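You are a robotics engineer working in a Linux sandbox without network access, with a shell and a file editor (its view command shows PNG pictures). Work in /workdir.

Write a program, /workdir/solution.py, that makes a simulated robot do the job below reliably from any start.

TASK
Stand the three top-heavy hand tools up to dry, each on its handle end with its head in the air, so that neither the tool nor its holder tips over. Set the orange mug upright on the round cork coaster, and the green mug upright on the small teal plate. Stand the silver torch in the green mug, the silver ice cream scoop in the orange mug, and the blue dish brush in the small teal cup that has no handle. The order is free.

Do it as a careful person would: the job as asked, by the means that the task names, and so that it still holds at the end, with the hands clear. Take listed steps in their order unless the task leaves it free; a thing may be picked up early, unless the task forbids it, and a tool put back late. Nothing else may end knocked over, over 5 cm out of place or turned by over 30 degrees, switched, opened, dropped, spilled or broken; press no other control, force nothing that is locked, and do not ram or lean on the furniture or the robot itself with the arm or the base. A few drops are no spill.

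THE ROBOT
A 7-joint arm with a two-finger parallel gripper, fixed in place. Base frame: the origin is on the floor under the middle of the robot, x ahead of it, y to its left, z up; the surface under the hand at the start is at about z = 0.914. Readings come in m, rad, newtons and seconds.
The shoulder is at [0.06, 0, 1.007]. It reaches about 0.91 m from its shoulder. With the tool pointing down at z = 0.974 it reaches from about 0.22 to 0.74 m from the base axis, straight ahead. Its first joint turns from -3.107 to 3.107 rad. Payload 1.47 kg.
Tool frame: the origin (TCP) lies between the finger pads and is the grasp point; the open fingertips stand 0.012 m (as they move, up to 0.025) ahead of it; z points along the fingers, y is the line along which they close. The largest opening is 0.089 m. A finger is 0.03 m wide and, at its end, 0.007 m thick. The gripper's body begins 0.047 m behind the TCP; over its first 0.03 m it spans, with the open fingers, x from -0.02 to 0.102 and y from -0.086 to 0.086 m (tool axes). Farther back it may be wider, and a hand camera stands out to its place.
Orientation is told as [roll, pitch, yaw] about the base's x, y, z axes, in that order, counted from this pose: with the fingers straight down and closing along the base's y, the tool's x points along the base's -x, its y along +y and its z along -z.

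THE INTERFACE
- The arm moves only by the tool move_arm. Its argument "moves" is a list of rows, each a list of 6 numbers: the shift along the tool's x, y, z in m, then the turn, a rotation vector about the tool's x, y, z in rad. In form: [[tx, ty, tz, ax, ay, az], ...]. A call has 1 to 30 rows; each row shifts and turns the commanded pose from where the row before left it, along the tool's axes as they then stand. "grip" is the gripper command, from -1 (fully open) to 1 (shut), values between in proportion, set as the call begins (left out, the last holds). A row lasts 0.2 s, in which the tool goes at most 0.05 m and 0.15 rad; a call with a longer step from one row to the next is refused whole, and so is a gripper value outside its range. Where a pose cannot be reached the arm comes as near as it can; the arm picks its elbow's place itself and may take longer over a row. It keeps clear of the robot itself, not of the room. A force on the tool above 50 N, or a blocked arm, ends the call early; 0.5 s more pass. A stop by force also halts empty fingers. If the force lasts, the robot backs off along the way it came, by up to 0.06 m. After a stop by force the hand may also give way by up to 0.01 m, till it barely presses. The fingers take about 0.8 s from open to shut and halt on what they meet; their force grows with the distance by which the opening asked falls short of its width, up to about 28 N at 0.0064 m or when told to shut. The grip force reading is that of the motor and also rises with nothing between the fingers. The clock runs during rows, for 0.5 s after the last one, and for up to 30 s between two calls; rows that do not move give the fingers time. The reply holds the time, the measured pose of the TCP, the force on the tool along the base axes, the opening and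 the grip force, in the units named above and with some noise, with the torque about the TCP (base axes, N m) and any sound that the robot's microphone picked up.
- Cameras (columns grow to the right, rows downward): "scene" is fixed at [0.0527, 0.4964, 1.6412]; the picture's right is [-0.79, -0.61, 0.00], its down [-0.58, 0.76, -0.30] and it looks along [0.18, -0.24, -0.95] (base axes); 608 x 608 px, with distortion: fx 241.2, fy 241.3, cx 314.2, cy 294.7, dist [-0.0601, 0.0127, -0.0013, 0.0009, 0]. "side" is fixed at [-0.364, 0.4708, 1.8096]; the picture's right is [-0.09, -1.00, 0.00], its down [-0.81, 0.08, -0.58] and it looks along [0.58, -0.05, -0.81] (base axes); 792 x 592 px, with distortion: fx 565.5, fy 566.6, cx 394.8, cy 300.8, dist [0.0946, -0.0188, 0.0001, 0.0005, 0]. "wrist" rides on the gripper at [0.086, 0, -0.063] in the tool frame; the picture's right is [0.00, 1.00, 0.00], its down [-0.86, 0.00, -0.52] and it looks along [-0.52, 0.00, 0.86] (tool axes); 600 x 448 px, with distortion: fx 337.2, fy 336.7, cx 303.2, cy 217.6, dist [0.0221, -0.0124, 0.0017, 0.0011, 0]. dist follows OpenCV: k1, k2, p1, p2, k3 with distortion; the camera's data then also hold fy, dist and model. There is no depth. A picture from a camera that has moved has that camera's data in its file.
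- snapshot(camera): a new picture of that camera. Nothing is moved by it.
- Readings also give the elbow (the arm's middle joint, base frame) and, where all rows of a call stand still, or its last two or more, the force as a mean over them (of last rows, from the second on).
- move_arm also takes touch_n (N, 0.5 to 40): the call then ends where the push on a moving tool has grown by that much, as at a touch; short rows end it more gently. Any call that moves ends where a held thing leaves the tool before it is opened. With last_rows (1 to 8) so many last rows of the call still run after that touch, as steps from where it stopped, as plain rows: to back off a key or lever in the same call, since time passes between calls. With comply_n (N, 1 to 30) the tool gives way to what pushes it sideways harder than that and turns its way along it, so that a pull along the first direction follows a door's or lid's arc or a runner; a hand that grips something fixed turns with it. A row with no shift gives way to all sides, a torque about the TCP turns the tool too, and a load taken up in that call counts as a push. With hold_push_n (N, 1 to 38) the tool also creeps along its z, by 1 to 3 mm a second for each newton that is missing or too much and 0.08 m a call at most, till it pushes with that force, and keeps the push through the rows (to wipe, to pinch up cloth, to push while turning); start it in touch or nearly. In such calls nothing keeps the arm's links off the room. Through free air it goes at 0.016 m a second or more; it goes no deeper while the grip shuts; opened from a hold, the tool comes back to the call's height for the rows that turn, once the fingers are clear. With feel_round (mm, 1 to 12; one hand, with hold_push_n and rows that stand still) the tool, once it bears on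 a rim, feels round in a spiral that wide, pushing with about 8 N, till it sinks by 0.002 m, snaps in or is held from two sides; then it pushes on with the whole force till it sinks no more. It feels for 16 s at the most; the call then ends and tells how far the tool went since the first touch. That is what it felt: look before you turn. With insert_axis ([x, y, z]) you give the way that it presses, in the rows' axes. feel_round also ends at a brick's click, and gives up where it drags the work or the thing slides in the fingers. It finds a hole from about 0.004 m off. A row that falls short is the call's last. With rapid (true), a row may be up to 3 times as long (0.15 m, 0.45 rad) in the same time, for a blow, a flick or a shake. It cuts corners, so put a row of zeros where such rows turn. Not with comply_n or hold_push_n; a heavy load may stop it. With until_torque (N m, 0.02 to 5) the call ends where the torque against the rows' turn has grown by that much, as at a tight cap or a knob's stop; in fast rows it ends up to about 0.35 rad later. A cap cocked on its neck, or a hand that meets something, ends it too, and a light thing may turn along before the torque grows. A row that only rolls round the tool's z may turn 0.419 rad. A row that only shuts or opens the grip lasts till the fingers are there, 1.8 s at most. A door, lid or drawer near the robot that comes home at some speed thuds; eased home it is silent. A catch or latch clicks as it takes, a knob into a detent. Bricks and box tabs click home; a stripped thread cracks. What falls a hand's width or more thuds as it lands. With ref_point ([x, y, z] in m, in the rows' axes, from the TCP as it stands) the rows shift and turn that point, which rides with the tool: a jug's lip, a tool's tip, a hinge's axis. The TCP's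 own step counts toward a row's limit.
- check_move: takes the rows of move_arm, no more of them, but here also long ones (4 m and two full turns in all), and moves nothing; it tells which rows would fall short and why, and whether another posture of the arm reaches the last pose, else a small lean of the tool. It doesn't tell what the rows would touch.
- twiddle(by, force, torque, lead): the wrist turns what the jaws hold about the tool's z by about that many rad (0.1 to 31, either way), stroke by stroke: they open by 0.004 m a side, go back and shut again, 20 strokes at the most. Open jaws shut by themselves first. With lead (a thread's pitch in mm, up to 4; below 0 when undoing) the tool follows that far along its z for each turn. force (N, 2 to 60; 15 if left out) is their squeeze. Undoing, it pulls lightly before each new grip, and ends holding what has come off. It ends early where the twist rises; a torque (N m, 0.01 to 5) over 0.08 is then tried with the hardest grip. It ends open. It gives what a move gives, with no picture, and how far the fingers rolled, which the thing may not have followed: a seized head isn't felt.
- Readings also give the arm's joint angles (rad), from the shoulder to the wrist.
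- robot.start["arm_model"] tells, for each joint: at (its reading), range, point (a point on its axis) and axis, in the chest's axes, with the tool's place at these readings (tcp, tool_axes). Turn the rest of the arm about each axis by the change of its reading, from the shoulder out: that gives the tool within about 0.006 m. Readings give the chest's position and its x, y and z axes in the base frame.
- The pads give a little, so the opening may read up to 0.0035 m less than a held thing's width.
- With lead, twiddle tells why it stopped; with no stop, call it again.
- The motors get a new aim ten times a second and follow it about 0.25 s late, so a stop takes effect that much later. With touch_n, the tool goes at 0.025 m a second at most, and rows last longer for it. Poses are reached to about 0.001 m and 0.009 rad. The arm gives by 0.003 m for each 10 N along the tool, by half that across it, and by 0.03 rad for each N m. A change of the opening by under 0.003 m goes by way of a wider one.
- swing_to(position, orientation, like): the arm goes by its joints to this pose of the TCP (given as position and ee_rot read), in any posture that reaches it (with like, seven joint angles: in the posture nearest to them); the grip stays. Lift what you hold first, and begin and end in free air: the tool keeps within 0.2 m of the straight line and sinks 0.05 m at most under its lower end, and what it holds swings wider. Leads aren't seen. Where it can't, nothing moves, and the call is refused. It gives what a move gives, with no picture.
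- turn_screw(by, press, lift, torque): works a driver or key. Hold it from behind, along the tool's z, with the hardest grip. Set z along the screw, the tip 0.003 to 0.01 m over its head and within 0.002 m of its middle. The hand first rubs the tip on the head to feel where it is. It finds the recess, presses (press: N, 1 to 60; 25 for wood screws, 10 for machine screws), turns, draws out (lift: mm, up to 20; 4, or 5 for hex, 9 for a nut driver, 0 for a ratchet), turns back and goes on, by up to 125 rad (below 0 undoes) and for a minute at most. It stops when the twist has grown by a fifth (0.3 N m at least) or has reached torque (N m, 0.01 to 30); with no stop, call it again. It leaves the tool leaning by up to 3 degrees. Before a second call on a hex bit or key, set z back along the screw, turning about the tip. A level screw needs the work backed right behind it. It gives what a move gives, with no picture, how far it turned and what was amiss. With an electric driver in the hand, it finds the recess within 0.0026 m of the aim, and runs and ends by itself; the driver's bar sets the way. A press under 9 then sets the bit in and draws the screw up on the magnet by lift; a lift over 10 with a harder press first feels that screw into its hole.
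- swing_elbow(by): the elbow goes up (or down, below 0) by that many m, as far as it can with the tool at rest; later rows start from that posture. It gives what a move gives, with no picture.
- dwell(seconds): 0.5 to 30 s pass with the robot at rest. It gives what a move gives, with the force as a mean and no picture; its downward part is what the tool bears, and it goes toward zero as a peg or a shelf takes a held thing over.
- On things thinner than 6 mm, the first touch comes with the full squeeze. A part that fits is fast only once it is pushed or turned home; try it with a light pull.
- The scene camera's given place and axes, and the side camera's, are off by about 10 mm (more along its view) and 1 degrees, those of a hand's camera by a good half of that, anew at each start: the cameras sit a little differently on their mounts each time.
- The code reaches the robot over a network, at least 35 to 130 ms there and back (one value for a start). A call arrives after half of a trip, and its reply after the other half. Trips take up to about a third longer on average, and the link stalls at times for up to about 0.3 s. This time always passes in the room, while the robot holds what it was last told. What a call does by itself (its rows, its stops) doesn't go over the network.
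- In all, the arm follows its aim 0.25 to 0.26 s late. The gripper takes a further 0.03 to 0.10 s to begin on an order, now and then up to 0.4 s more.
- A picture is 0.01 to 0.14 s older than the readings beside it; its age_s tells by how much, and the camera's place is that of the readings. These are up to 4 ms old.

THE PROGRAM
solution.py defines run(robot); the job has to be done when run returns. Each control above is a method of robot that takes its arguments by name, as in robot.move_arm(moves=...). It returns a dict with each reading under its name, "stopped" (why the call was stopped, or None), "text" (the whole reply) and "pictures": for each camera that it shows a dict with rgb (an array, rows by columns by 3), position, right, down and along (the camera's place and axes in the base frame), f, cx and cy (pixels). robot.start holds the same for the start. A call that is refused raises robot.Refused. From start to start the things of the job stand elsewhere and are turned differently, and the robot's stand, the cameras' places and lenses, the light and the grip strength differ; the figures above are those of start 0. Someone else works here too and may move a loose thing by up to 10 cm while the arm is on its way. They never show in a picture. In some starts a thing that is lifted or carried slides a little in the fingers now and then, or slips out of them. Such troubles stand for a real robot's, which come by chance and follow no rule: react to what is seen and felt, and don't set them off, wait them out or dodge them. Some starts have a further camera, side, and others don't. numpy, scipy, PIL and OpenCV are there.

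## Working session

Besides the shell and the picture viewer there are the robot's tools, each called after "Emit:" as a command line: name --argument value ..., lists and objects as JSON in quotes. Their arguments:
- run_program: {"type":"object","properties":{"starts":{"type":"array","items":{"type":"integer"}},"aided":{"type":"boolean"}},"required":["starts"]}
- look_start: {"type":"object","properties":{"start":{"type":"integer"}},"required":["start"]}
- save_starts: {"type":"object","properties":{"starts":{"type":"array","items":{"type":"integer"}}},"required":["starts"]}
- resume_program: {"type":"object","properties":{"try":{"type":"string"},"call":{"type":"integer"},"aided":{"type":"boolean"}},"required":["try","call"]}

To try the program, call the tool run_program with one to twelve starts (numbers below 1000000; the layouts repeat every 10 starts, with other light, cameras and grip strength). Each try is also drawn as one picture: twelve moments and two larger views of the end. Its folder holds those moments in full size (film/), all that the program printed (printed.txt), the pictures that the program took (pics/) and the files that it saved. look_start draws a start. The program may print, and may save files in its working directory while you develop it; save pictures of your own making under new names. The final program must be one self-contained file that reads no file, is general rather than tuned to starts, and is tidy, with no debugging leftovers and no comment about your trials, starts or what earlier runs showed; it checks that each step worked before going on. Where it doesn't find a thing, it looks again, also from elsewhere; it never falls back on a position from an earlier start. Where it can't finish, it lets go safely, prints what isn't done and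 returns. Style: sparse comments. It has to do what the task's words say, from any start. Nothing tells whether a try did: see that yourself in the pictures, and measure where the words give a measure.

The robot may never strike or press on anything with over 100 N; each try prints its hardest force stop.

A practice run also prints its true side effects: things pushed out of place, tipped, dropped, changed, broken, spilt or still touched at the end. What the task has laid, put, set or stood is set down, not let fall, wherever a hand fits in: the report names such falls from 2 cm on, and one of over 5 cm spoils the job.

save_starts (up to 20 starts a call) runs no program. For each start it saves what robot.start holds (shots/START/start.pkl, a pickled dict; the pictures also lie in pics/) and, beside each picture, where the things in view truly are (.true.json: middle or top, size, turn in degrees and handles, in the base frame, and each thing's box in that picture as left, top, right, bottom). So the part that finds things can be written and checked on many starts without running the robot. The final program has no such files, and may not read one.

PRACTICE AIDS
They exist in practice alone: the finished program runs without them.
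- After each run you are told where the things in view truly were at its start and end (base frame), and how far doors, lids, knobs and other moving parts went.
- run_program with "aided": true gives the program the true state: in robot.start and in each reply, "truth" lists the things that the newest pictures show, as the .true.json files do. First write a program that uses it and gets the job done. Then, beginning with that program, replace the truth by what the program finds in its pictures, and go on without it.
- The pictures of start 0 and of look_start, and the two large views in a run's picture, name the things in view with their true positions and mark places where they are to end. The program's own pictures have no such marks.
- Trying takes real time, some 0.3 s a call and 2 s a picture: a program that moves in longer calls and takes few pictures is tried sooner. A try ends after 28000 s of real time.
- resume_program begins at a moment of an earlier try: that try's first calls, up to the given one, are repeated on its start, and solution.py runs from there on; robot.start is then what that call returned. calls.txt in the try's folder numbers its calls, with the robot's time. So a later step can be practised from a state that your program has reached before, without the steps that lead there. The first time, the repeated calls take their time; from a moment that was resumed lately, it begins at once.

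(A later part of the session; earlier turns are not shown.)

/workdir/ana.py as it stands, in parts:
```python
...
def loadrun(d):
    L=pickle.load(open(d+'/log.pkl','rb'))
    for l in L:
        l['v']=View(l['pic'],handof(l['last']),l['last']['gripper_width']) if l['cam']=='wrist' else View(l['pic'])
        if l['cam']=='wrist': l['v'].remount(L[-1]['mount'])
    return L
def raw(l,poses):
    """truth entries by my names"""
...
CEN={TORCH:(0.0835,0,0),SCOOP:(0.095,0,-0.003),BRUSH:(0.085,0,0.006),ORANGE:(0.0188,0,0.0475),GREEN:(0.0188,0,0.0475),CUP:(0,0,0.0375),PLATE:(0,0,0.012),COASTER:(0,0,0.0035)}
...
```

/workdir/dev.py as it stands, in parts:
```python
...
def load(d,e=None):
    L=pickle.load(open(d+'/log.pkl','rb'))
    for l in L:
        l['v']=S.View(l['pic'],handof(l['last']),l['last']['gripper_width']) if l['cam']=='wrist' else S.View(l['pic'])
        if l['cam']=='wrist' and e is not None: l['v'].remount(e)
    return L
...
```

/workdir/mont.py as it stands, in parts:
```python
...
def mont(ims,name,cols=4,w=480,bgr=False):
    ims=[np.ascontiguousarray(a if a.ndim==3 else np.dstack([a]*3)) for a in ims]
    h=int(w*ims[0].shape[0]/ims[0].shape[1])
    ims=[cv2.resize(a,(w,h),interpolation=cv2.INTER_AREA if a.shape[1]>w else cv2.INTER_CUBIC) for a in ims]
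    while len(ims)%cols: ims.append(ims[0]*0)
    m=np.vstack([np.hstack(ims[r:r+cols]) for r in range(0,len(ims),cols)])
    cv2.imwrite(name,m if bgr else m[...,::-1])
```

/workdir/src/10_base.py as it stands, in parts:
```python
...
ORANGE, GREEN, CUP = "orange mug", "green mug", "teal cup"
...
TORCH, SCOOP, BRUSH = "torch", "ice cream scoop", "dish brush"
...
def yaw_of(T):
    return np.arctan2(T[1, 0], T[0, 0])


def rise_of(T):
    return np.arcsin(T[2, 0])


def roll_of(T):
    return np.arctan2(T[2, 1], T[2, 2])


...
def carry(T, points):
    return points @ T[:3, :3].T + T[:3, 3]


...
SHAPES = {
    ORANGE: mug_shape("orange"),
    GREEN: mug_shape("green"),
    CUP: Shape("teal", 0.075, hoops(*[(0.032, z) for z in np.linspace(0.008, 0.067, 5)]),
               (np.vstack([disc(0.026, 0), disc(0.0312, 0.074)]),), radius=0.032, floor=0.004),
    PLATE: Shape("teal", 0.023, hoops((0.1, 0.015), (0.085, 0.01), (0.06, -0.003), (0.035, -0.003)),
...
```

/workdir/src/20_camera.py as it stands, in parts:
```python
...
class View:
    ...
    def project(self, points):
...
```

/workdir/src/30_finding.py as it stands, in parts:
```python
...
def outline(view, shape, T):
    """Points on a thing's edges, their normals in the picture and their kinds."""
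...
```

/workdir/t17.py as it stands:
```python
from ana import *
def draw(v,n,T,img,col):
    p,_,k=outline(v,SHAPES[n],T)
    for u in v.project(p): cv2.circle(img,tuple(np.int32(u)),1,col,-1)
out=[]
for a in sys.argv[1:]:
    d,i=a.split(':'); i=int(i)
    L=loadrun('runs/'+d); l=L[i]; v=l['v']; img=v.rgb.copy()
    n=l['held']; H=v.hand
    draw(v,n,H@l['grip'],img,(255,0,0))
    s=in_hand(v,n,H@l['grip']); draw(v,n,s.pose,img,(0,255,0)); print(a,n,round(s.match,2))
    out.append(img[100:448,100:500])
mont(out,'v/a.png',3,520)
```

Emit:
run_program --starts '[40,41,42,43,44,45,46,47]' --aided true

```text
start 40: the program ran to its end; ended at 461 s after 213 calls; force stops 0; side effects: none; picture: runs/014_start40/film.png
truly, at the start (base frame, m): mug middle [0.502, 0.313, 0.962], turned -113.0 degrees; cork coaster middle [0.286, 0.632, 0.917], turned -132.0 degrees; mug middle [0.563, 0.617, 0.962], turned 105.0 degrees; side plate middle [0.014, 0.713, 0.926], turned -44.0 degrees; torch middle [0.168, 0.451, 0.936], turned -45.0 degrees; mug top [0.568, 0.599, 0.92], turned 105.0 degrees; dish brush middle [0.363, 0.201, 0.928], turned -123.0 degrees; brush cup top [0.68, 0.29, 0.918], turned -20.0 degrees; ice cream scoop middle [0.083, 0.569, 0.927], turned -140.0 degrees; mug top [0.51, 0.33, 0.92], turned -113.0 degrees; stacking cup middle [0.465, 0.784, 1.202], turned -97.0 degrees; stacking cup middle [0.465, 0.784, 1.14], turned -94.0 degrees; stacking cup middle [0.465, 0.784, 1.079], turned -97.0 degrees
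truly, at the end (base frame, m): mug middle [0.289, 0.614, 0.968], turned -81.0 degrees; cork coaster middle [0.286, 0.632, 0.917], turned -132.0 degrees; mug middle [-0.002, 0.727, 0.967], turned 137.0 degrees; side plate middle [0.014, 0.713, 0.926], turned -44.0 degrees; torch middle [0.012, 0.727, 1.007], turned 90.0 degrees; mug top [0.011, 0.714, 0.925], turned 137.0 degrees; dish brush middle [0.702, 0.296, 0.997], turned 22.0 degrees; brush cup top [0.68, 0.29, 0.918], turned -20.0 degrees; ice cream scoop middle [0.293, 0.656, 1.007], turned 71.0 degrees; mug top [0.286, 0.632, 0.927], turned -81.0 degrees; brush cup middle [0.68, 0.29, 0.952], turned -20.0 degrees; hand soap pump middle [0.9, 0.424, 1.092], slid to -0.0 (shut 0.0, open 0.013); hand soap bottle middle [0.901, 0.428, 0.992], turned -20.0 degrees
truly, parts that move: hand soap pump slides from 0 (shut) to 13 (open) mm: -0 at the start, -0 to -0 on the way, -0 at the end; clean or dirty sign turns from 0 (shut) to 180 (open) degrees: 0 at the start, 0 to 0 on the way, 0 at the end; pod drawer slides from 0 (shut) to 220 (open) mm: 0 at the start, 0 to 0 on the way, 0 at the end; cup size dial turns from 0 (shut) to 120 (open) degrees: 0 at the start, 0 to 0 on the way, 0 at the end; milk frother on button slides from 0 (shut) to 2 (open) mm: -0 at the start, -0 to -0 on the way, -0 at the end; left tip-out tray turns from 0 (shut) to 40 (open) degrees: -0 at the start, -0 to -0 on the way, -0 at the end; faucet spout turns from -35 (shut) to 75 (open) degrees: 0 at the start, 0 to 0 on the way, 0 at the end; coffee maker brew button slides from 0 (shut) to 2 (open) mm: -0 at the start, -0 to -0 on the way, -0 at the end
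Trying again: the orange mug slipped out
Trying again: the dish brush slipped out
Trying again: the ice cream scoop slipped out

start 41: the program ran to its end; ended at 453 s after 226 calls; force stops 0; side effects: none; picture: runs/014_start41/film.png
truly, at the start (base frame, m): mug middle [0.317, 0.397, 0.962], turned 154.0 degrees; cork coaster middle [0.296, 0.581, 0.917], turned 144.0 degrees; mug middle [0.581, 0.467, 0.962], turned 60.0 degrees; side plate middle [0.092, 0.714, 0.926], turned -45.0 degrees; torch middle [0.12, 0.446, 0.936], turned -45.0 degrees; mug top [0.572, 0.451, 0.92], turned 60.0 degrees; dish brush middle [0.47, 0.423, 0.928], turned 139.0 degrees; brush cup top [0.675, 0.295, 0.918], turned -154.0 degrees; ice cream scoop middle [0.097, 0.532, 0.927], turned -45.0 degrees; mug top [0.334, 0.389, 0.92], turned 154.0 degrees; brush cup middle [0.675, 0.295, 0.952], turned -154.0 degrees
truly, at the end (base frame, m): mug middle [0.282, 0.583, 0.968], turned 168.0 degrees; cork coaster middle [0.296, 0.581, 0.917], turned 144.0 degrees; mug middle [0.09, 0.732, 0.967], turned 101.0 degrees; side plate middle [0.092, 0.714, 0.926], turned -45.0 degrees; torch middle [0.092, 0.727, 1.006], turned 83.0 degrees; mug top [0.093, 0.714, 0.925], turned 101.0 degrees; dish brush middle [0.696, 0.305, 0.996], turned 25.0 degrees; brush cup top [0.675, 0.295, 0.918], turned -154.0 degrees; ice cream scoop middle [0.31, 0.602, 1.007], turned 67.0 degrees; mug top [0.3, 0.579, 0.927], turned 168.0 degrees; brush cup middle [0.676, 0.295, 0.952], turned -154.0 degrees; hand soap pump middle [0.852, 0.419, 1.092], slid to -0.0 (shut 0.0, open 0.013); hand soap bottle middle [0.853, 0.422, 0.992], turned -20.0 degrees
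truly, parts that move: hand soap pump slides from 0 (shut) to 13 (open) mm: -0 at the start, -0 to -0 on the way, -0 at the end; pod drawer slides from 0 (shut) to 220 (open) mm: 0 at the start, 0 to 0 on the way, 0 at the end; milk frother on button slides from 0 (shut) to 2 (open) mm: -0 at the start, -0 to -0 on the way, -0 at the end; frother whisk turns from 0 (shut) to 360 (open) degrees: -0 at the start, -0 to -0 on the way, -0 at the end; faucet spout turns from -35 (shut) to 75 (open) degrees: 0 at the start, 0 to 0 on the way, 0 at the end; coffee maker brew button slides from 0 (shut) to 2 (open) mm: -0 at the start, -0 to -0 on the way, -0 at the end
Trying again: injected drop
While making the hand free: the green mug slipped out
Trying again: the orange mug slipped out
Trying again: the torch slipped out
Trying again: the torch needs another hold

start 42: the program ran to its end; ended at 523 s after 248 calls; force stops 0; side effects: none; picture: runs/014_start42/film.png
truly, at the start (base frame, m): mug middle [0.545, 0.073, 0.962], turned -52.0 degrees; cork coaster middle [0.525, 0.224, 0.917], turned -94.0 degrees; mug middle [0.716, 0.093, 0.962], turned 0.0 degrees; side plate middle [0.458, 0.566, 0.926], turned 149.0 degrees; torch middle [0.363, 0.2, 0.936], turned -90.0 degrees; dish brush middle [0.387, -0.132, 0.928], turned 77.0 degrees; brush cup top [0.658, -0.264, 0.918], turned 63.0 degrees; ice cream scoop middle [0.451, 0.331, 0.927], turned -175.0 degrees; mug top [0.533, 0.088, 0.92], turned -52.0 degrees
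truly, at the end (base frame, m): mug middle [0.539, 0.213, 0.968], turned -39.0 degrees; cork coaster middle [0.525, 0.224, 0.917], turned -95.0 degrees; mug middle [0.471, 0.578, 0.967], turned 56.0 degrees; side plate middle [0.458, 0.566, 0.926], turned 149.0 degrees; torch middle [0.467, 0.574, 1.007], turned 58.0 degrees; mug top [0.46, 0.563, 0.925], turned 56.0 degrees; dish brush middle [0.679, -0.271, 0.997], turned -21.0 degrees; brush cup top [0.658, -0.264, 0.918], turned 63.0 degrees; ice cream scoop middle [0.547, 0.236, 1.008], turned 26.0 degrees; mug top [0.525, 0.225, 0.927], turned -39.0 degrees; brush cup middle [0.658, -0.264, 0.952], turned 63.0 degrees; hand soap pump middle [0.861, -0.337, 1.092], slid to -0.0 (shut 0.0, open 0.013); hand soap bottle middle [0.865, -0.335, 0.992], turned -65.0 degrees
truly, parts that move: milk frother on button slides from 0 (shut) to 2 (open) mm: -0 at the start, -0 to -0 on the way, -0 at the end; hand soap pump slides from 0 (shut) to 13 (open) mm: -0 at the start, -0 to -0 on the way, -0 at the end; frother whisk turns from 0 (shut) to 360 (open) degrees: -0 at the start, -0 to -0 on the way, -0 at the end; pod drawer slides from 0 (shut) to 220 (open) mm: 0 at the start, 0 to 0 on the way, 0 at the end; coffee maker brew button slides from 0 (shut) to 2 (open) mm: -0 at the start, -0 to -0 on the way, -0 at the end; cup size dial turns from 0 (shut) to 120 (open) degrees: 0 at the start, 0 to 0 on the way, 0 at the end; faucet spout turns from -35 (shut) to 75 (open) degrees: 0 at the start, 0 to 0 on the way, 0 at the end; coffee maker power button slides from 0 (shut) to 2 (open) mm: -0 at the start, -0 to -0 on the way, -0 at the end
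Trying again: injected drop
Trying again: the orange mug slipped out
Trying again: the dish brush slipped out
Trying again: the torch slipped out
Trying again: the torch slipped out
While making the hand free: stopped in row 1: the held thing left the tool; the commanded pose is now the measured one

start 43: the program ran to its end; ended at 832 s after 429 calls; force stops 0; side effects: none; picture: runs/014_start43/film.png
truly, at the start (base frame, m): mug middle [0.338, 0.383, 0.962], turned -134.0 degrees; cork coaster middle [0.305, 0.533, 0.917], turned -39.0 degrees; mug middle [0.587, 0.587, 0.962], turned -171.0 degrees; side plate middle [0.148, 0.658, 0.926], turned -45.0 degrees; torch middle [0.235, 0.252, 0.936], turned -41.0 degrees; mug top [0.605, 0.59, 0.92], turned -171.0 degrees; dish brush middle [0.515, 0.1, 0.928], turned 159.0 degrees; brush cup top [0.61, 0.216, 0.918], turned -24.0 degrees; ice cream scoop middle [0.154, 0.475, 0.927], turned -45.0 degrees; mug top [0.351, 0.397, 0.92], turned -134.0 degrees; brush cup middle [0.61, 0.216, 0.952], turned -24.0 degrees
truly, at the end (base frame, m): mug middle [0.291, 0.515, 0.968], turned -117.0 degrees; cork coaster middle [0.305, 0.533, 0.917], turned -39.0 degrees; mug middle [0.141, 0.639, 0.967], turned -97.0 degrees; side plate middle [0.147, 0.659, 0.926], turned -45.0 degrees; torch middle [0.144, 0.678, 1.006], turned 79.0 degrees; mug top [0.144, 0.658, 0.925], turned -97.0 degrees; dish brush middle [0.485, 0.328, 0.926], turned 39.0 degrees; brush cup top [0.61, 0.216, 0.918], turned -24.0 degrees; ice cream scoop middle [0.31, 0.555, 1.009], turned 66.0 degrees; mug top [0.299, 0.532, 0.927], turned -117.0 degrees; stacking cup middle [0.465, 0.784, 1.202], turned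 -97.0 degrees; stacking cup middle [0.465, 0.784, 1.14], turned -94.0 degrees; stacking cup middle [0.465, 0.784, 1.079], turned -97.0 degrees
truly, parts that move: hand soap pump slides from 0 (shut) to 13 (open) mm: -0 at the start, -0 to -0 on the way, -0 at the end; milk frother on button slides from 0 (shut) to 2 (open) mm: -0 at the start, -0 to -0 on the way, -0 at the end; frother whisk turns from 0 (shut) to 360 (open) degrees: -0 at the start, -0 to -0 on the way, -0 at the end; clean or dirty sign turns from 0 (shut) to 180 (open) degrees: 0 at the start, 0 to 0 on the way, 0 at the end; left tip-out tray turns from 0 (shut) to 40 (open) degrees: -0 at the start, -0 to -0 on the way, -0 at the end
Trying again: the green mug slipped out
Trying again: the dish brush slipped out
Trying again: the dish brush does not go down to its place
Trying again: the dish brush does not go down to its place
Trying again: the dish brush does not go down to its place
Trying again: the dish brush does not go down to its place
Trying again: the dish brush does not go down to its place
Trying again: the dish brush does not go down to its place
Trying again: the torch slipped out
Not done: the dish brush is not at its place, the teal cup.

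start 44: the program ran to its end; ended at 470 s after 217 calls; force stops 0; side effects: none; picture: runs/014_start44/film.png
truly, at the start (base frame, m): mug middle [0.395, 0.41, 0.962], turned 179.0 degrees; cork coaster middle [0.316, 0.551, 0.917], turned 112.0 degrees; mug middle [0.493, 0.587, 0.962], turned -178.0 degrees; side plate middle [0.061, 0.737, 0.926], turned -32.0 degrees; torch middle [0.085, 0.397, 0.936], turned 163.0 degrees; mug top [0.512, 0.587, 0.92], turned -178.0 degrees; dish brush middle [0.223, 0.242, 0.928], turned 120.0 degrees; brush cup top [0.563, 0.393, 0.918], turned -48.0 degrees; ice cream scoop middle [0.139, 0.49, 0.927], turned -45.0 degrees; brush cup middle [0.563, 0.393, 0.952], turned -48.0 degrees
truly, at the end (base frame, m): mug middle [0.299, 0.542, 0.968], turned -165.0 degrees; cork coaster middle [0.316, 0.551, 0.917], turned 112.0 degrees; mug middle [0.046, 0.725, 0.967], turned -138.0 degrees; side plate middle [0.061, 0.737, 0.926], turned -32.0 degrees; torch middle [0.059, 0.752, 1.008], turned 90.0 degrees; mug top [0.06, 0.738, 0.925], turned -138.0 degrees; dish brush middle [0.585, 0.401, 0.996], turned 31.0 degrees; brush cup top [0.563, 0.393, 0.918], turned -49.0 degrees; ice cream scoop middle [0.341, 0.545, 1.007], turned -6.0 degrees; mug top [0.317, 0.547, 0.927], turned -165.0 degrees; brush cup middle [0.563, 0.393, 0.952], turned -49.0 degrees; hand soap pump middle [0.894, 0.377, 1.092], slid to -0.0 (shut 0.0, open 0.013)
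truly, parts that move: hand soap pump slides from 0 (shut) to 13 (open) mm: -0 at the start, -0 to -0 on the way, -0 at the end; frother whisk turns from 0 (shut) to 360 (open) degrees: -0 at the start, -0 to -0 on the way, -0 at the end; milk frother on button slides from 0 (shut) to 2 (open) mm: -0 at the start, -0 to -0 on the way, -0 at the end; pod drawer slides from 0 (shut) to 220 (open) mm: 0 at the start, 0 to 0 on the way, 0 at the end; clean or dirty sign turns from 0 (shut) to 180 (open) degrees: 0 at the start, 0 to 0 on the way, 0 at the end; cup size dial turns from 0 (shut) to 120 (open) degrees: 0 at the start, 0 to 0 on the way, 0 at the end; coffee maker brew button slides from 0 (shut) to 2 (open) mm: -0 at the start, -0 to -0 on the way, -0 at the end; coffee maker power button slides from 0 (shut) to 2 (open) mm: -0 at the start, -0 to -0 on the way, -0 at the end
Trying again: injected drop
While making the hand free: the green mug slipped out
Trying again: the dish brush slipped out
Trying again: the ice cream scoop slipped out
Trying again: the torch slipped out

start 45: the program ran to its end; ended at 423 s after 194 calls; force stops 0; side effects: none; picture: runs/014_start45/film.png
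truly, at the start (base frame, m): mug middle [0.356, 0.446, 0.962], turned 112.0 degrees; cork coaster middle [0.399, 0.668, 0.917], turned -39.0 degrees; mug middle [0.521, 0.39, 0.962], turned -46.0 degrees; side plate middle [0.127, 0.706, 0.926], turned -45.0 degrees; torch middle [0.155, 0.438, 0.936], turned -45.0 degrees; dish brush middle [0.439, 0.235, 0.928], turned 44.0 degrees; brush cup top [0.577, 0.229, 0.918], turned -26.0 degrees; ice cream scoop middle [0.132, 0.524, 0.927], turned -45.0 degrees; brush cup middle [0.577, 0.229, 0.952], turned -26.0 degrees
truly, at the end (base frame, m): mug middle [0.384, 0.678, 0.968], turned 140.0 degrees; cork coaster middle [0.399, 0.667, 0.917], turned -39.0 degrees; mug middle [0.145, 0.706, 0.967], turned -4.0 degrees; side plate middle [0.127, 0.706, 0.926], turned -45.0 degrees; torch middle [0.128, 0.72, 1.007], turned 84.0 degrees; mug top [0.127, 0.708, 0.925], turned -4.0 degrees; dish brush middle [0.597, 0.238, 0.997], turned 24.0 degrees; brush cup top [0.577, 0.229, 0.918], turned -26.0 degrees; ice cream scoop middle [0.409, 0.688, 1.007], turned 63.0 degrees; mug top [0.398, 0.666, 0.927], turned 140.0 degrees; brush cup middle [0.577, 0.229, 0.952], turned -26.0 degrees
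truly, parts that move: hand soap pump slides from 0 (shut) to 13 (open) mm: -0 at the start, -0 to -0 on the way, -0 at the end; milk frother on button slides from 0 (shut) to 2 (open) mm: -0 at the start, -0 to -0 on the way, -0 at the end; pod drawer slides from 0 (shut) to 220 (open) mm: 0 at the start, 0 to 0 on the way, 0 at the end; frother whisk turns from 0 (shut) to 360 (open) degrees: -0 at the start, -0 to -0 on the way, -0 at the end
Trying again: the fingers met something on their way to the orange mug
Trying again: injected drop
Trying again: the dish brush slipped out

start 46: the program ran to its end; ended at 922 s after 459 calls; force stops 0; side effects: none; picture: runs/014_start46/film.png
truly, at the start (base frame, m): mug middle [0.39, 0.371, 0.962], turned 100.0 degrees; cork coaster middle [0.347, 0.575, 0.917], turned -134.0 degrees; mug middle [0.608, 0.474, 0.962], turned 158.0 degrees; side plate middle [0.106, 0.699, 0.926], turned -45.0 degrees; torch middle [0.126, 0.367, 0.936], turned 124.0 degrees; mug top [0.625, 0.467, 0.92], turned 158.0 degrees; dish brush middle [0.472, 0.195, 0.928], turned -71.0 degrees; brush cup top [0.505, 0.545, 0.918], turned -46.0 degrees; ice cream scoop middle [0.112, 0.517, 0.927], turned -45.0 degrees; mug top [0.394, 0.353, 0.92], turned 100.0 degrees
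truly, at the end (base frame, m): mug middle [0.339, 0.591, 0.968], turned 121.0 degrees; cork coaster middle [0.347, 0.575, 0.917], turned -134.0 degrees; mug middle [0.088, 0.7, 0.967], turned 173.0 degrees; side plate middle [0.106, 0.699, 0.926], turned -45.0 degrees; torch middle [0.107, 0.71, 1.007], turned 83.0 degrees; mug top [0.107, 0.698, 0.925], turned 173.0 degrees; dish brush middle [0.512, 0.569, 0.995], turned 67.0 degrees; brush cup top [0.502, 0.547, 0.918], turned -49.0 degrees; ice cream scoop middle [0.423, 0.398, 0.926], turned 47.0 degrees; mug top [0.349, 0.575, 0.927], turned 121.0 degrees; brush cup middle [0.502, 0.547, 0.952], turned -49.0 degrees; stacking cup middle [0.5, 0.749, 1.202], turned -97.0 degrees; stacking cup middle [0.501, 0.748, 1.14], turned -94.0 degrees; stacking cup middle [0.5, 0.749, 1.079], turned -97.0 degrees; stacking cup middle [0.499, 0.749, 1.018], turned -101.0 degrees; cup rack middle [0.502, 0.764, 1.078], turned -95.0 degrees
truly, parts that move: hand soap pump slides from 0 (shut) to 13 (open) mm: -0 at the start, -0 to -0 on the way, -0 at the end; milk frother on button slides from 0 (shut) to 2 (open) mm: -0 at the start, -0 to -0 on the way, -0 at the end; frother whisk turns from 0 (shut) to 360 (open) degrees: -0 at the start, -0 to -0 on the way, -0 at the end; pod drawer slides from 0 (shut) to 220 (open) mm: 0 at the start, 0 to 0 on the way, 0 at the end; coffee maker brew button slides from 0 (shut) to 2 (open) mm: -0 at the start, -0 to -0 on the way, -0 at the end
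Trying again: the green mug slipped out
Trying again: injected drop
Trying again: the dish brush slipped out
Trying again: the dish brush does not go down to its place
Trying again: the ice cream scoop slipped out
Trying again: the ice cream scoop does not go down to its place
Trying again: the ice cream scoop is not where it seemed
Trying again: the ice cream scoop needs another hold
While making the hand free: the arm fell short of its pose
While making the hand free: the arm fell short of its pose
Trying again: the ice cream scoop is not where it seemed
Trying again: the ice cream scoop is not where it seemed
Trying again: the ice cream scoop is not where it seemed
Not done: the ice cream scoop is not at its place, the orange mug.

start 47: the program ran to its end; ended at 393 s after 200 calls; force stops 0; side effects: none; picture: runs/014_start47/film.png
truly, at the start (base frame, m): mug middle [0.34, 0.43, 0.962], turned -31.0 degrees; cork coaster middle [0.255, 0.552, 0.917], turned 19.0 degrees; mug middle [0.612, 0.42, 0.962], turned 173.0 degrees; side plate middle [0.069, 0.677, 0.926], turned 25.0 degrees; torch middle [0.112, 0.397, 0.936], turned 43.0 degrees; dish brush middle [0.35, 0.213, 0.928], turned 58.0 degrees; brush cup top [0.523, 0.244, 0.918], turned -41.0 degrees; ice cream scoop middle [-0.007, 0.488, 0.927], turned -46.0 degrees; mug top [0.324, 0.44, 0.92], turned -31.0 degrees
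truly, at the end (base frame, m): mug middle [0.272, 0.551, 0.968], turned -3.0 degrees; cork coaster middle [0.255, 0.552, 0.917], turned 19.0 degrees; mug middle [0.056, 0.662, 0.967], turned -131.0 degrees; side plate middle [0.069, 0.677, 0.926], turned 25.0 degrees; torch middle [0.065, 0.689, 1.007], turned 89.0 degrees; mug top [0.068, 0.676, 0.925], turned -131.0 degrees; dish brush middle [0.542, 0.256, 0.996], turned 31.0 degrees; brush cup top [0.523, 0.244, 0.918], turned -41.0 degrees; ice cream scoop middle [0.259, 0.576, 1.007], turned 72.0 degrees; mug top [0.253, 0.552, 0.927], turned -3.0 degrees; brush cup middle [0.523, 0.244, 0.952], turned -41.0 degrees
truly, parts that move: hand soap pump slides from 0 (shut) to 13 (open) mm: -0 at the start, -0 to -0 on the way, -0 at the end; milk frother on button slides from 0 (shut) to 2 (open) mm: -0 at the start, -0 to -0 on the way, -0 at the end
Trying again: injected drop
Trying again: the ice cream scoop slipped out
Trying again: the ice cream scoop slipped out
```

```bash
cd /workdir; python ana.py 014 | grep -v "row 1$" | grep -v "held .* err\|TROUBLE the .* slipped" | cut -c1-170
```

```text
== runs/014_start40
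   DROP orange mug 0 [0.3341, 0.5415, 1.0441] 0.7
   DROP dish brush 2 [0.4444, 0.2455, 1.0305] 0.59
   NOT SEEN torch 0.46
   DROP ice cream scoop 8 [0.1006, 0.5452, 0.979] 0.07
   touch ['4', '0', ' 1', '0', 'c -4'] min elbow 1.2055 pics 63 clock 461.1 ['END cpu 88'] min in_hand 0.58
   end orang 1/0, green 3/0, dish  23/58, ice c 24/53, torch 13/60
== runs/014_start41
   DROP green mug 4 [0.5501, 0.4838, 1.0356] 0.7
   TROUBLE injected drop transfer>deliver>seek>travel
   DROP orange mug 4 [0.3311, 0.4008, 1.0429] 0.7
   DROP torch 27 [0.2252, 0.5052, 1.0753] 0.7
   TROUBLE the torch needs another hold transfer>deliver>landing
   touch ['0', '0', ' -1', 'c -4', '-3', '-2'] min elbow 1.24 pics 68 clock 452.6 ['END cpu 94'] min in_hand 0.54
   end orang 5/0, green 2/0, dish  22/57, ice c 25/53, torch 14/65
== runs/014_start42
   DROP green mug 6 [0.6787, 0.2309, 1.0356] 0.7
   TROUBLE injected drop transfer>deliver>seek>travel
   DROP orange mug 1 [0.5006, 0.1454, 1.0454] 0.7
   DROP dish brush 24 [0.4894, -0.1075, 1.0239] 0.51
   TROUBLE stopped in row 1: the held thing left the tool; the commanded pose is now the measured one recover
   NOT SEEN torch 0.21
   touch ['35', '0', '0', ' -3', 'c -2', '-1'] min elbow 1.2329 pics 74 clock 523.2 ['END cpu 111'] min in_hand 0.62
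   end orang 1/0, green 4/0, dish  22/58, ice c 25/54, torch 13/60
== runs/014_start43
   DROP green mug 14 [0.3045, 0.6188, 1.0546] 0.7
   DROP dish brush 12 [0.4623, 0.1515, 0.9802] 0.07
   TROUBLE the dish brush does not go down to its place transfer>deliver
   TROUBLE the dish brush does not go down to its place transfer>deliver
   TROUBLE the dish brush does not go down to its place transfer>deliver
   TROUBLE the dish brush does not go down to its place transfer>deliver
   TROUBLE the dish brush does not go down to its place transfer>deliver
   TROUBLE the dish brush does not go down to its place transfer>deliver
   DROP torch 25 [0.2641, 0.3994, 1.0446] 0.65
   touch ['0', '0', ' 2', ' 2', ' 2', ' 2', ' 2', ' 2', 'c -5', '-2'] min elbow 1.1896 pics 124 clock 831.8 ['END cpu 162'] min in_hand 0.54
   end orang 6/0, green 4/0, dish  168/81 BAD, ice c 25/55, torch 20/105
== runs/014_start44
   DROP green mug 10 [0.3321, 0.6739, 1.0357] 0.7
   TROUBLE injected drop transfer>deliver>seek>travel
   DROP dish brush 20 [0.2833, 0.3925, 1.024] 0.56
   DROP ice cream scoop 15 [0.0963, 0.5456, 0.9957] 0.12
   DROP torch 27 [0.1441, 0.5197, 1.0681] 0.73
   touch ['1', '1', ' -3', 'c -3', '-2'] min elbow 1.1951 pics 66 clock 470.2 ['END cpu 96'] min in_hand 0.55
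   end orang 4/0, green 1/0, dish  23/87, ice c 24/54, torch 14/63
== runs/014_start45
  11 recover MOVED orange [ 0.009 -0.085  0.   ] yaw 0.0 tilt 0 since 10
   TROUBLE the fingers met something on their way to the orange mug transfer>pick
   DROP orange mug 9 [0.3553, 0.4963, 1.0357] 0.7
   TROUBLE injected drop transfer>deliver>seek>travel
   DROP dish brush 21 [0.4141, 0.2477, 1.1089] 1.0
   touch ['22', '0', '0', ' -2', '-2', 'c -2'] min elbow 1.2226 pics 62 clock 422.5 ['END cpu 97'] min in_hand 0.58
   end orang 1/0, green 2/0, dish  22/58, ice c 24/53, torch 13/60
== runs/014_start46
  25 transfer>pick>approach MOVED orange [ 0.051 -0.018  0.   ] yaw 2.0 tilt 0 since 24
  26 transfer>pick>approach MOVED orange [ 0.031 -0.01   0.   ] yaw 1.0 tilt 0 since 25
  53 recover MOVED dish b [ 0.007 -0.011  0.   ] yaw -1.0 tilt 174 since 52
   DROP green mug 4 [0.6138, 0.4548, 1.0728] 0.7
   DROP orange mug 9 [0.2949, 0.4618, 1.0371] 0.71
   TROUBLE injected drop transfer>deliver>seek>travel
   DROP dish brush 0 [0.4756, 0.3655, 1.1538] 1.22
   TROUBLE the dish brush does not go down to its place transfer>deliver
   DROP ice cream scoop 7 [0.3524, 0.4385, 1.1108] 1.11
   TROUBLE the ice cream scoop does not go down to its place transfer>deliver
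   NOT SEEN ice cream scoop 0.46
   NOT SEEN torch 0.48
   NOT SEEN torch 0.38
   NOT SEEN ice cream scoop 0.46
   NOT SEEN ice cream scoop 0.48
   NOT SEEN ice cream scoop 0.46
   NOT SEEN ice cream scoop 0.45
   TROUBLE the ice cream scoop is not where it seemed transfer>pick>approach
   NOT SEEN ice cream scoop 0.46
   TROUBLE the ice cream scoop needs another hold transfer>deliver>landing
   -1.4, -1.8] !! out of reach, approached as far as the arm can: row 7 (row 7: the arm is stretched; short by 0.007 m and 0.035 rad)
   TROUBLE the arm fell short of its pose recover>park>travel
   of reach, approached as far as the arm can: row 4 (row 4: joint 6 at its end (1 is at the shoulder); short by 0.017 m and 0.0 rad)
   TROUBLE the arm fell short of its pose recover
   of reach, approached as far as the arm can: row 1 (row 1: joint 6 at its end (1 is at the shoulder); short by 0.012 m and 0.0 rad)
   NOT SEEN ice cream scoop 0.45
   NOT SEEN ice cream scoop 0.35
   NOT SEEN ice cream scoop 0.48
   NOT SEEN ice cream scoop 0.35
   NOT SEEN ice cream scoop 0.46
   NOT SEEN ice cream scoop 0.33
   NOT SEEN ice cream scoop 0.46
   NOT SEEN ice cream scoop 0.41
   NOT SEEN ice cream scoop 0.45
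   NOT SEEN ice cream scoop 0.35
   TROUBLE the ice cream scoop is not where it seemed transfer>pick>approach
   NOT SEEN ice cream scoop 0.38
   NOT SEEN ice cream scoop 0.47
   NOT SEEN ice cream scoop 0.45
   NOT SEEN ice cream scoop 0.46
   NOT SEEN ice cream scoop 0.40
   NOT SEEN ice cream scoop 0.48
   NOT SEEN ice cream scoop 0.42
   NOT SEEN ice cream scoop 0.45
   NOT SEEN ice cream scoop 0.42
   TROUBLE the ice cream scoop is not where it seemed transfer>pick>approach
   NOT SEEN ice cream scoop 0.31
   NOT SEEN ice cream scoop 0.47
   NOT SEEN ice cream scoop 0.45
   NOT SEEN ice cream scoop 0.45
   NOT SEEN ice cream scoop 0.40
   NOT SEEN ice cream scoop 0.47
   NOT SEEN ice cream scoop 0.43
   NOT SEEN ice cream scoop 0.50
   NOT SEEN ice cream scoop 0.38
   TROUBLE the ice cream scoop is not where it seemed transfer>pick>approach
   touch ['0', '28', '1', ' 13', 'c -5', ' -3', '-1', 'c 4'] min elbow 1.1366 pics 156 clock 921.4 ['END cpu 212'] min in_hand 0.31
   end orang 2/0, green 1/0, dish  24/114, ice c 192/177 BAD, torch 12/60
== runs/014_start47
   DROP orange mug 2 [0.2762, 0.4505, 1.0369] 0.7
   TROUBLE injected drop transfer>deliver>seek>travel
   DROP ice cream scoop 25 [0.1205, 0.4828, 1.0073] 0.17
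   touch ['0', '-1', '30', '2', ' -2', 'c -3'] min elbow 1.2432 pics 62 clock 393.3 ['END cpu 78'] min in_hand 0.56
   end orang 2/0, green 1/0, dish  22/57, ice c 25/53, torch 13/60
```

```bash
cd /workdir; awk '/DROP dish/{f=1} f' runs/014_start43/log.txt | sed 's/transfer>//; s/cpu[0-9.]* //; s/ el .*J \[[^]]*\]//' | cut -c1-150 | head -60 | tail -52; python ana.py 014_start43 | grep "held dish" | head -8
```

```text
91 pic 28 find>seek
   spot dish brush 0.94 [0.467 0.1   0.925] [104.   3. -83.]
92 213.8 move_ find>seek>travel 4 {} [0.4313, 0.0916, 1.2188] w 0.0002 F [0.3, 0.6, -0.4]
93 pic 29 find>seek
   spot dish brush 0.93 [0.468 0.1   0.925] [104.   3. -83.]
94 215.5 move_ pick>approach 1 {'grip': -0.14} [0.4314, 0.092, 1.219] w 0.0504 F [-0.6, 0.6, -0.4]
95 222.1 move_ pick>approach>travel 30 {} [0.4483, 0.1413, 1.0609] w 0.0504 F [0.6, 0.5, 0.1]
96 223.2 move_ pick>approach>travel 3 {} [0.4485, 0.1425, 1.0546] w 0.0504 F [0.1, 0.5, 0.2]
97 pic 30 pick>approach
   spot dish brush 0.85 [0.469 0.098 0.925] [104.   3. -83.]
98 225.8 move_ pick 4 {} [0.4522, 0.1421, 0.9999] w 0.0504 F [0.1, 0.3, -0.5]
99 228.8 move_ pick 3 {'touch_n': 4} [0.4499, 0.1422, 0.944] w 0.0504 F [0.7, 0.3, 0.4]
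100 229.9 move_ pick 1 {'grip': 1.0} [0.4499, 0.1423, 0.944] w 0.0273 F [-0.9, -0.4, -0.4]
101 231.3 move_ pick 4 {} [0.4503, 0.1418, 0.9803] w 0.0273 F [-0.5, 0.8, -0.3]
102 pic 31 pick
   in_hand 0.60 moved 3.0 mm 7.7 deg
103 233.0 swing deliver>seek>travel 0 {} [0.4501, 0.1418, 0.9801] w 0.0273 F [0.9, -0.3, -1.0] !! out of reach, approached as far as the arm can: row 
104 240.0 move_ deliver>seek>travel 30 {} [0.4286, 0.237, 1.1292] w 0.0273 F [-0.5, 0.5, 0.2]
105 241.6 move_ deliver>seek>travel 4 {} [0.427, 0.2452, 1.1504] w 0.0273 F [0.7, 0.6, -0.4]
106 pic 32 deliver>seek
   in_hand 0.61 moved 6.0 mm 4.0 deg
   spot teal cup 0.76 [0.61  0.214 0.914] [0. 0. 0.]
107 245.6 move_ deliver>travel 12 {} [0.6347, 0.2421, 1.1519] w 0.0273 F [-0.8, -0.1, 0.0]
108 pic 33 deliver
   in_hand 0.63 moved 1.6 mm 1.5 deg
109 247.2 move_ deliver>set_down 2 {} [0.6343, 0.241, 1.1498] w 0.0273 F [0.3, 0.2, -0.1]
110 249.2 move_ deliver>set_down 5 {'touch_n': 2.5} [0.6286, 0.2366, 1.1272] w 0.0273 F [0.9, -0.6, 0.4] STOP stopped in row 2: the force on the tool 
111 250.4 move_ deliver>set_down 3 {} [0.6346, 0.2403, 1.1479] w 0.0273 F [-0.1, -0.5, 0.1]
112 253.5 move_ deliver>seek>travel 11 {} [0.4314, 0.2455, 1.1489] w 0.0273 F [0.2, -0.5, 0.2]
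113 pic 34 deliver>seek
   in_hand 0.62 moved 0.4 mm 0.6 deg
   spot teal cup 0.65 [0.61  0.214 0.914] [0. 0. 0.]
114 257.1 move_ deliver>travel 11 {} [0.6336, 0.2411, 1.151] w 0.0271 F [-0.1, 0.9, -0.7]
115 pic 35 deliver
   in_hand 0.63 moved 0.8 mm 0.7 deg
116 258.7 move_ deliver>set_down 2 {} [0.6344, 0.242, 1.1481] w 0.0271 F [-0.7, -0.3, -0.2]
117 260.6 move_ deliver>set_down 5 {'touch_n': 2.5} [0.6296, 0.2374, 1.127] w 0.0271 F [0.2, 0.2, 1.1] STOP stopped in row 1: the force on the tool ch
118 261.7 move_ deliver>set_down 3 {} [0.6359, 0.2447, 1.1485] w 0.0271 F [0.2, -0.3, 0.5]
119 264.9 move_ deliver>seek>travel 11 {} [0.4278, 0.2462, 1.1486] w 0.0271 F [0.3, -0.8, -1.4]
120 pic 36 deliver>seek
   in_hand 0.60 moved 1.3 mm 1.1 deg
   spot teal cup 0.70 [0.611 0.214 0.914] [0. 0. 0.]
121 268.4 move_ deliver>travel 11 {} [0.6344, 0.2418, 1.1503] w 0.0271 F [-0.3, -0.1, -0.5]
122 pic 37 deliver
   in_hand 0.62 moved 1.6 mm 1.1 deg
123 269.9 move_ deliver>set_down 2 {} [0.6358, 0.2407, 1.1493] w 0.0271 F [0.4, 0.5, -0.5]
124 271.9 move_ deliver>set_down 5 {'touch_n': 2.5} [0.6323, 0.2374, 1.127] w 0.0271 F [0.2, 0.0, 0.5] STOP stopped in row 2: the force on the tool ch
125 273.0 move_ deliver>set_down 3 {} [0.6351, 0.24, 1.1495] w 0.0271 F [-0.8, 0.2, -0.5]
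TROUBLE the dish brush does not go down to its place deliver
126 279.5 move_ recover>park>travel 27 {} [0.5229, 0.3591, 0.9765] w 0.0271 F [0.0, 0.1, -0.5]
127 280.5 move_ recover>park>set_down 2 {} [0.5223, 0.3579, 0.9796] w 0.0271 F [0.3, 0.0, -0.9]
128 282.8 move_ recover>park>set_down 3 {'touch_n': 2.5} [0.5214, 0.3584, 0.9456] w 0.0276 F [-0.9, -0.5, 1.8] STOP stopped in row 2: the force on the
  32 deliver>seek held dish b err(hand) [ 3. -2.  7.] tilt 91 91 w 0.0273
  33 deliver held dish b err(hand) [ 3. -2.  8.] tilt 90 91 w 0.0273
  34 deliver>seek held dish b err(hand) [ 3. -2.  8.] tilt 91 91 w 0.0273
  35 deliver held dish b err(hand) [ 3. -2.  8.] tilt 91 91 w 0.0271
  36 deliver>seek held dish b err(hand) [ 2. -2.  7.] tilt 91 91 w 0.0271
  37 deliver held dish b err(hand) [ 2. -2.  8.] tilt 91 91 w 0.0271
  44 deliver>seek held dish b err(hand) [ 3. -2.  6.] tilt 89 88 w 0.0283
  45 deliver held dish b err(hand) [ 2. -2.  9.] tilt 90 89 w 0.0283
```

```bash
cd /workdir; python t17.py 014_start43:31 014_start43:33 014_start43:45 014_start46:$(grep -B3 "does not go down" runs/014_start46/log.txt >/dev/null; python - <<'E'
import pickle
L=pickle.load(open('/workdir/runs/014_start46/log.pkl','rb'))
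import sys
print([ (i,l['held'][:4],l['tag'][-7:]) for i,l in enumerate(L) if l['held'] and l['held'][0] in 'di'],file=sys.stderr)
print([i for i,l in enumerate(L) if l['held']=='dish brush'][-6])
E
); python ana.py 014_start46 | grep "held" | head -30
```

```text
014_start43:31 dish brush 0.6
014_start43:33 dish brush 0.63
014_start43:45 dish brush 0.64
014_start46:44 dish brush 0.71
  34 pick held dish b err(hand) [  0.   1. -10.] tilt 0 6 w 0.028
  41 deliver>seek held dish b err(hand) [ 1. -0.  6.] tilt 97 102 w 0.0282
  42 deliver held dish b err(hand) [ 0. -1.  7.] tilt 96 102 w 0.0282
  43 deliver>seek held dish b err(hand) [ 1. -1.  6.] tilt 95 100 w 0.0282
  44 deliver held dish b err(hand) [ 0. -1.  7.] tilt 96 102 w 0.0282
  45 deliver>seek held dish b err(hand) [ 1. -0.  6.] tilt 95 100 w 0.0282
  46 deliver held dish b err(hand) [ 1. -0.  7.] tilt 96 102 w 0.0282
  58 pick held ice cr err(hand) [ 9.  0. -6.] tilt 161 177 w 0.02
  59 deliver>seek held ice cr err(hand) [10.  1. -6.] tilt 94 105 w 0.02
  60 deliver held ice cr err(hand) [ 9.  1. -6.] tilt 94 105 w 0.02
  61 deliver>seek held ice cr err(hand) [10.  1. -7.] tilt 94 105 w 0.02
  62 deliver held ice cr err(hand) [10.  1. -7.] tilt 94 105 w 0.02
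  63 deliver>seek held ice cr err(hand) [10.  0. -6.] tilt 94 105 w 0.02
  64 deliver held ice cr err(hand) [ 9.  1. -7.] tilt 94 105 w 0.02
  99 pick held ice cr err(hand) [ 2. -0.  5.] tilt 178 169 w 0.0195
  100 deliver>seek held ice cr err(hand) [-1. -1. 13.] tilt 99 110 w 0.0195
  101 deliver held ice cr err(hand) [-3. -0. 14.] tilt 94 104 w 0.0195[(34, 'dish', 'er>pick'), (35, 'dish', 'er>seek'), (40, 'dish', 'er>pick'), (41, 'dish', 'er>seek'), (42, 'dish', 'deliver'), (43, 'dish', 'er>seek'), (44, 'dish', 'deliver'), (45, 'dish', 'er>seek'), (46, 'dish', 'deliver'), (52, 'ice ', 'er>pick'), (58, 'ice ', 'er>pick'), (59, 'ice ', 'er>seek'), (60, 'ice ', 'deliver'), (61, 'ice ', 'er>seek'), (62, 'ice ', 'deliver'), (63, 'ice ', 'er>seek'), (64, 'ice ', 'deliver'), (71, 'dish', 'er>pick'), (72, 'dish', 'er>seek'), (73, 'dish', 'deliver'), (99, 'ice ', 'er>pick'), (100, 'ice ', 'er>seek'), (101, 'ice ', 'deliver')]
```

View /workdir/v/a.png

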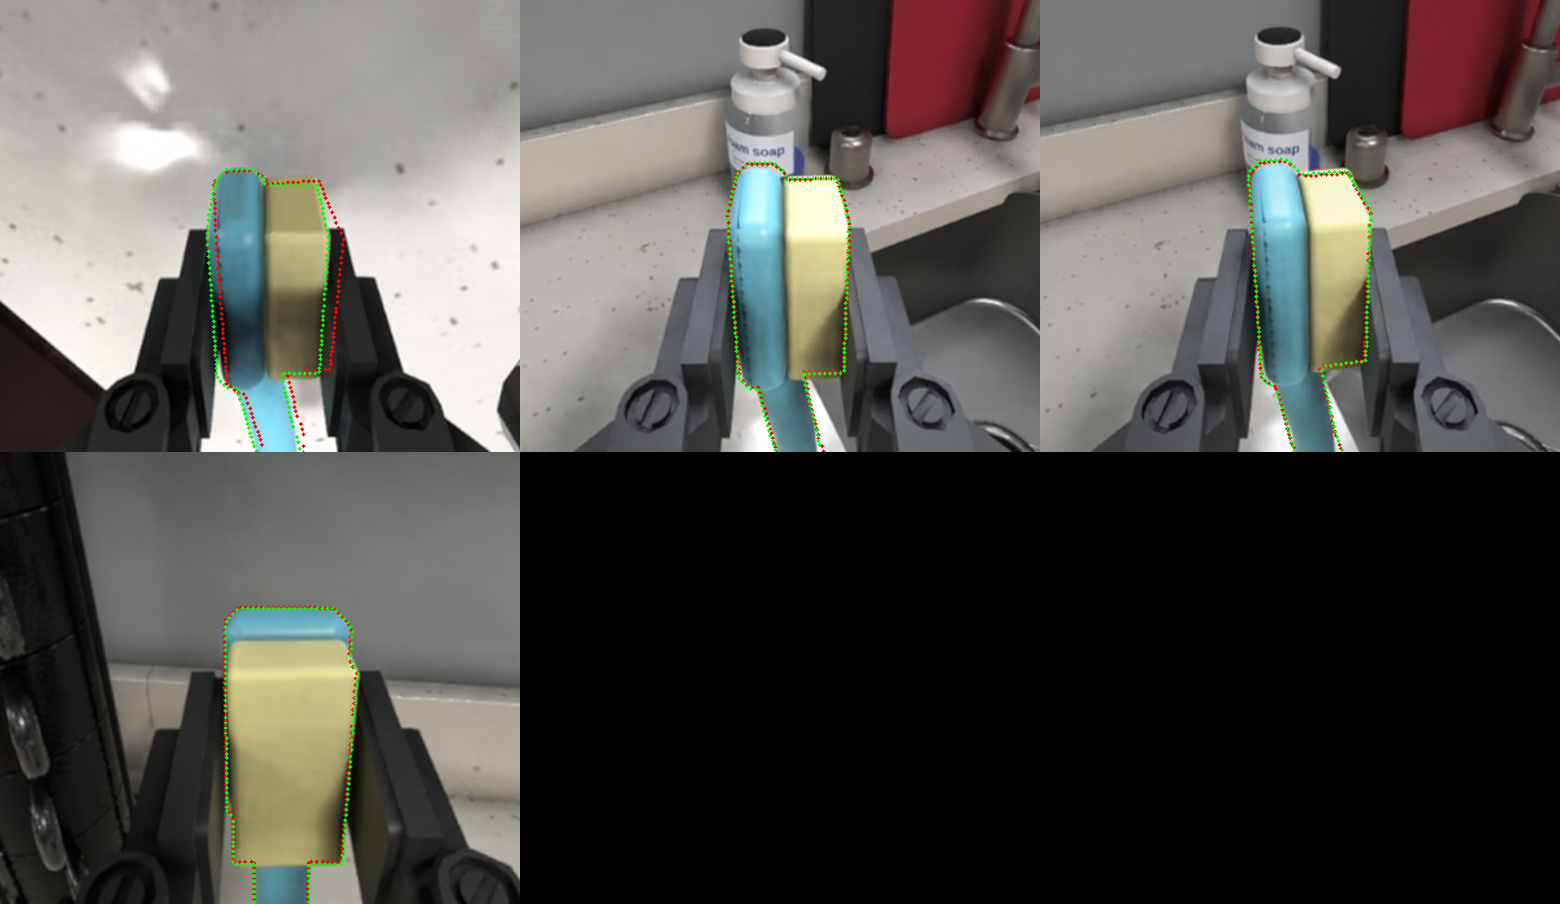

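```bash
cd /workdir; cat > t20.py <<'E'
from ana import *
def draw(v,n,T,img,col):
    p,_,k=outline(v,SHAPES[n],T)
    for u in v.project(p): cv2.circle(img,tuple(np.int32(u)),1,col,-1)
d=sys.argv[1]; n={'s':SCOOP,'t':TORCH,'b':BRUSH,'o':ORANGE,'g':GREEN,'c':CUP}[sys.argv[2]]
L=loadrun('runs/'+d); out=[]
for i in map(int,sys.argv[3:]):
    l=L[i]; v=l['v']; img=v.rgb.copy(); t=raw(l,l['poses']).get(n)
    T=v.hand@l['grip'] if l['held']==n else L[min(i+1,len(L)-1)]['poses'][n]
    draw(v,n,T,img,(255,0,0)); print(i,l['tag'][-20:],t and (t['centre'],t['yaw'],t['tilt'],t['foot_top_z']),carry(T,np.array(CEN[n])),np.degrees([yaw_of(T),rise_of(T),roll_of(T)]).round())
    out.append(img)
mont(out,'v/a.png',3,600)
E
python t20.py 014_start46 s 56 57 58 66 67 96 97 98 99
```

```text
56 ansfer>pick>approach ([0.411, 0.429, 0.935], -47.0, 162, [0.902, 0.968]) [0.406 0.436 0.928] [-49.  -3. 180.]
57 ansfer>pick>approach ([0.411, 0.429, 0.935], -47.0, 162, [0.902, 0.968]) [0.406 0.437 0.928] [-49.  -3. 180.]
58 transfer>pick ([0.413, 0.432, 0.969], -47.0, 161, [0.936, 1.003]) [0.407 0.439 0.963] [-49.  -3. 180.]
66 recover ([0.22, 0.472, 0.926], 72.0, 177, [0.91, 0.942]) [0.217 0.462 0.928] [ 71.  -3. 180.]
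67 find>seek ([0.22, 0.472, 0.926], 72.0, 177, [0.91, 0.942]) [0.217 0.462 0.928] [ 71.  -3. 180.]
96 ansfer>pick>approach ([0.22, 0.472, 0.926], 72.0, 177, [0.91, 0.942]) [0.22  0.471 0.928] [ 71.  -3. 180.]
97 k>approach>find>seek ([0.22, 0.472, 0.926], 72.0, 177, [0.91, 0.942]) [0.219 0.472 0.928] [ 70.  -3. 180.]
98 ansfer>pick>approach ([0.22, 0.472, 0.926], 72.0, 177, [0.91, 0.942]) [0.222 0.47  0.928] [ 74.  -3. 180.]
99 transfer>pick ([0.221, 0.471, 0.96], 72.0, 178, [0.944, 0.976]) [0.222 0.469 0.962] [ 74.  -3. 180.]
```

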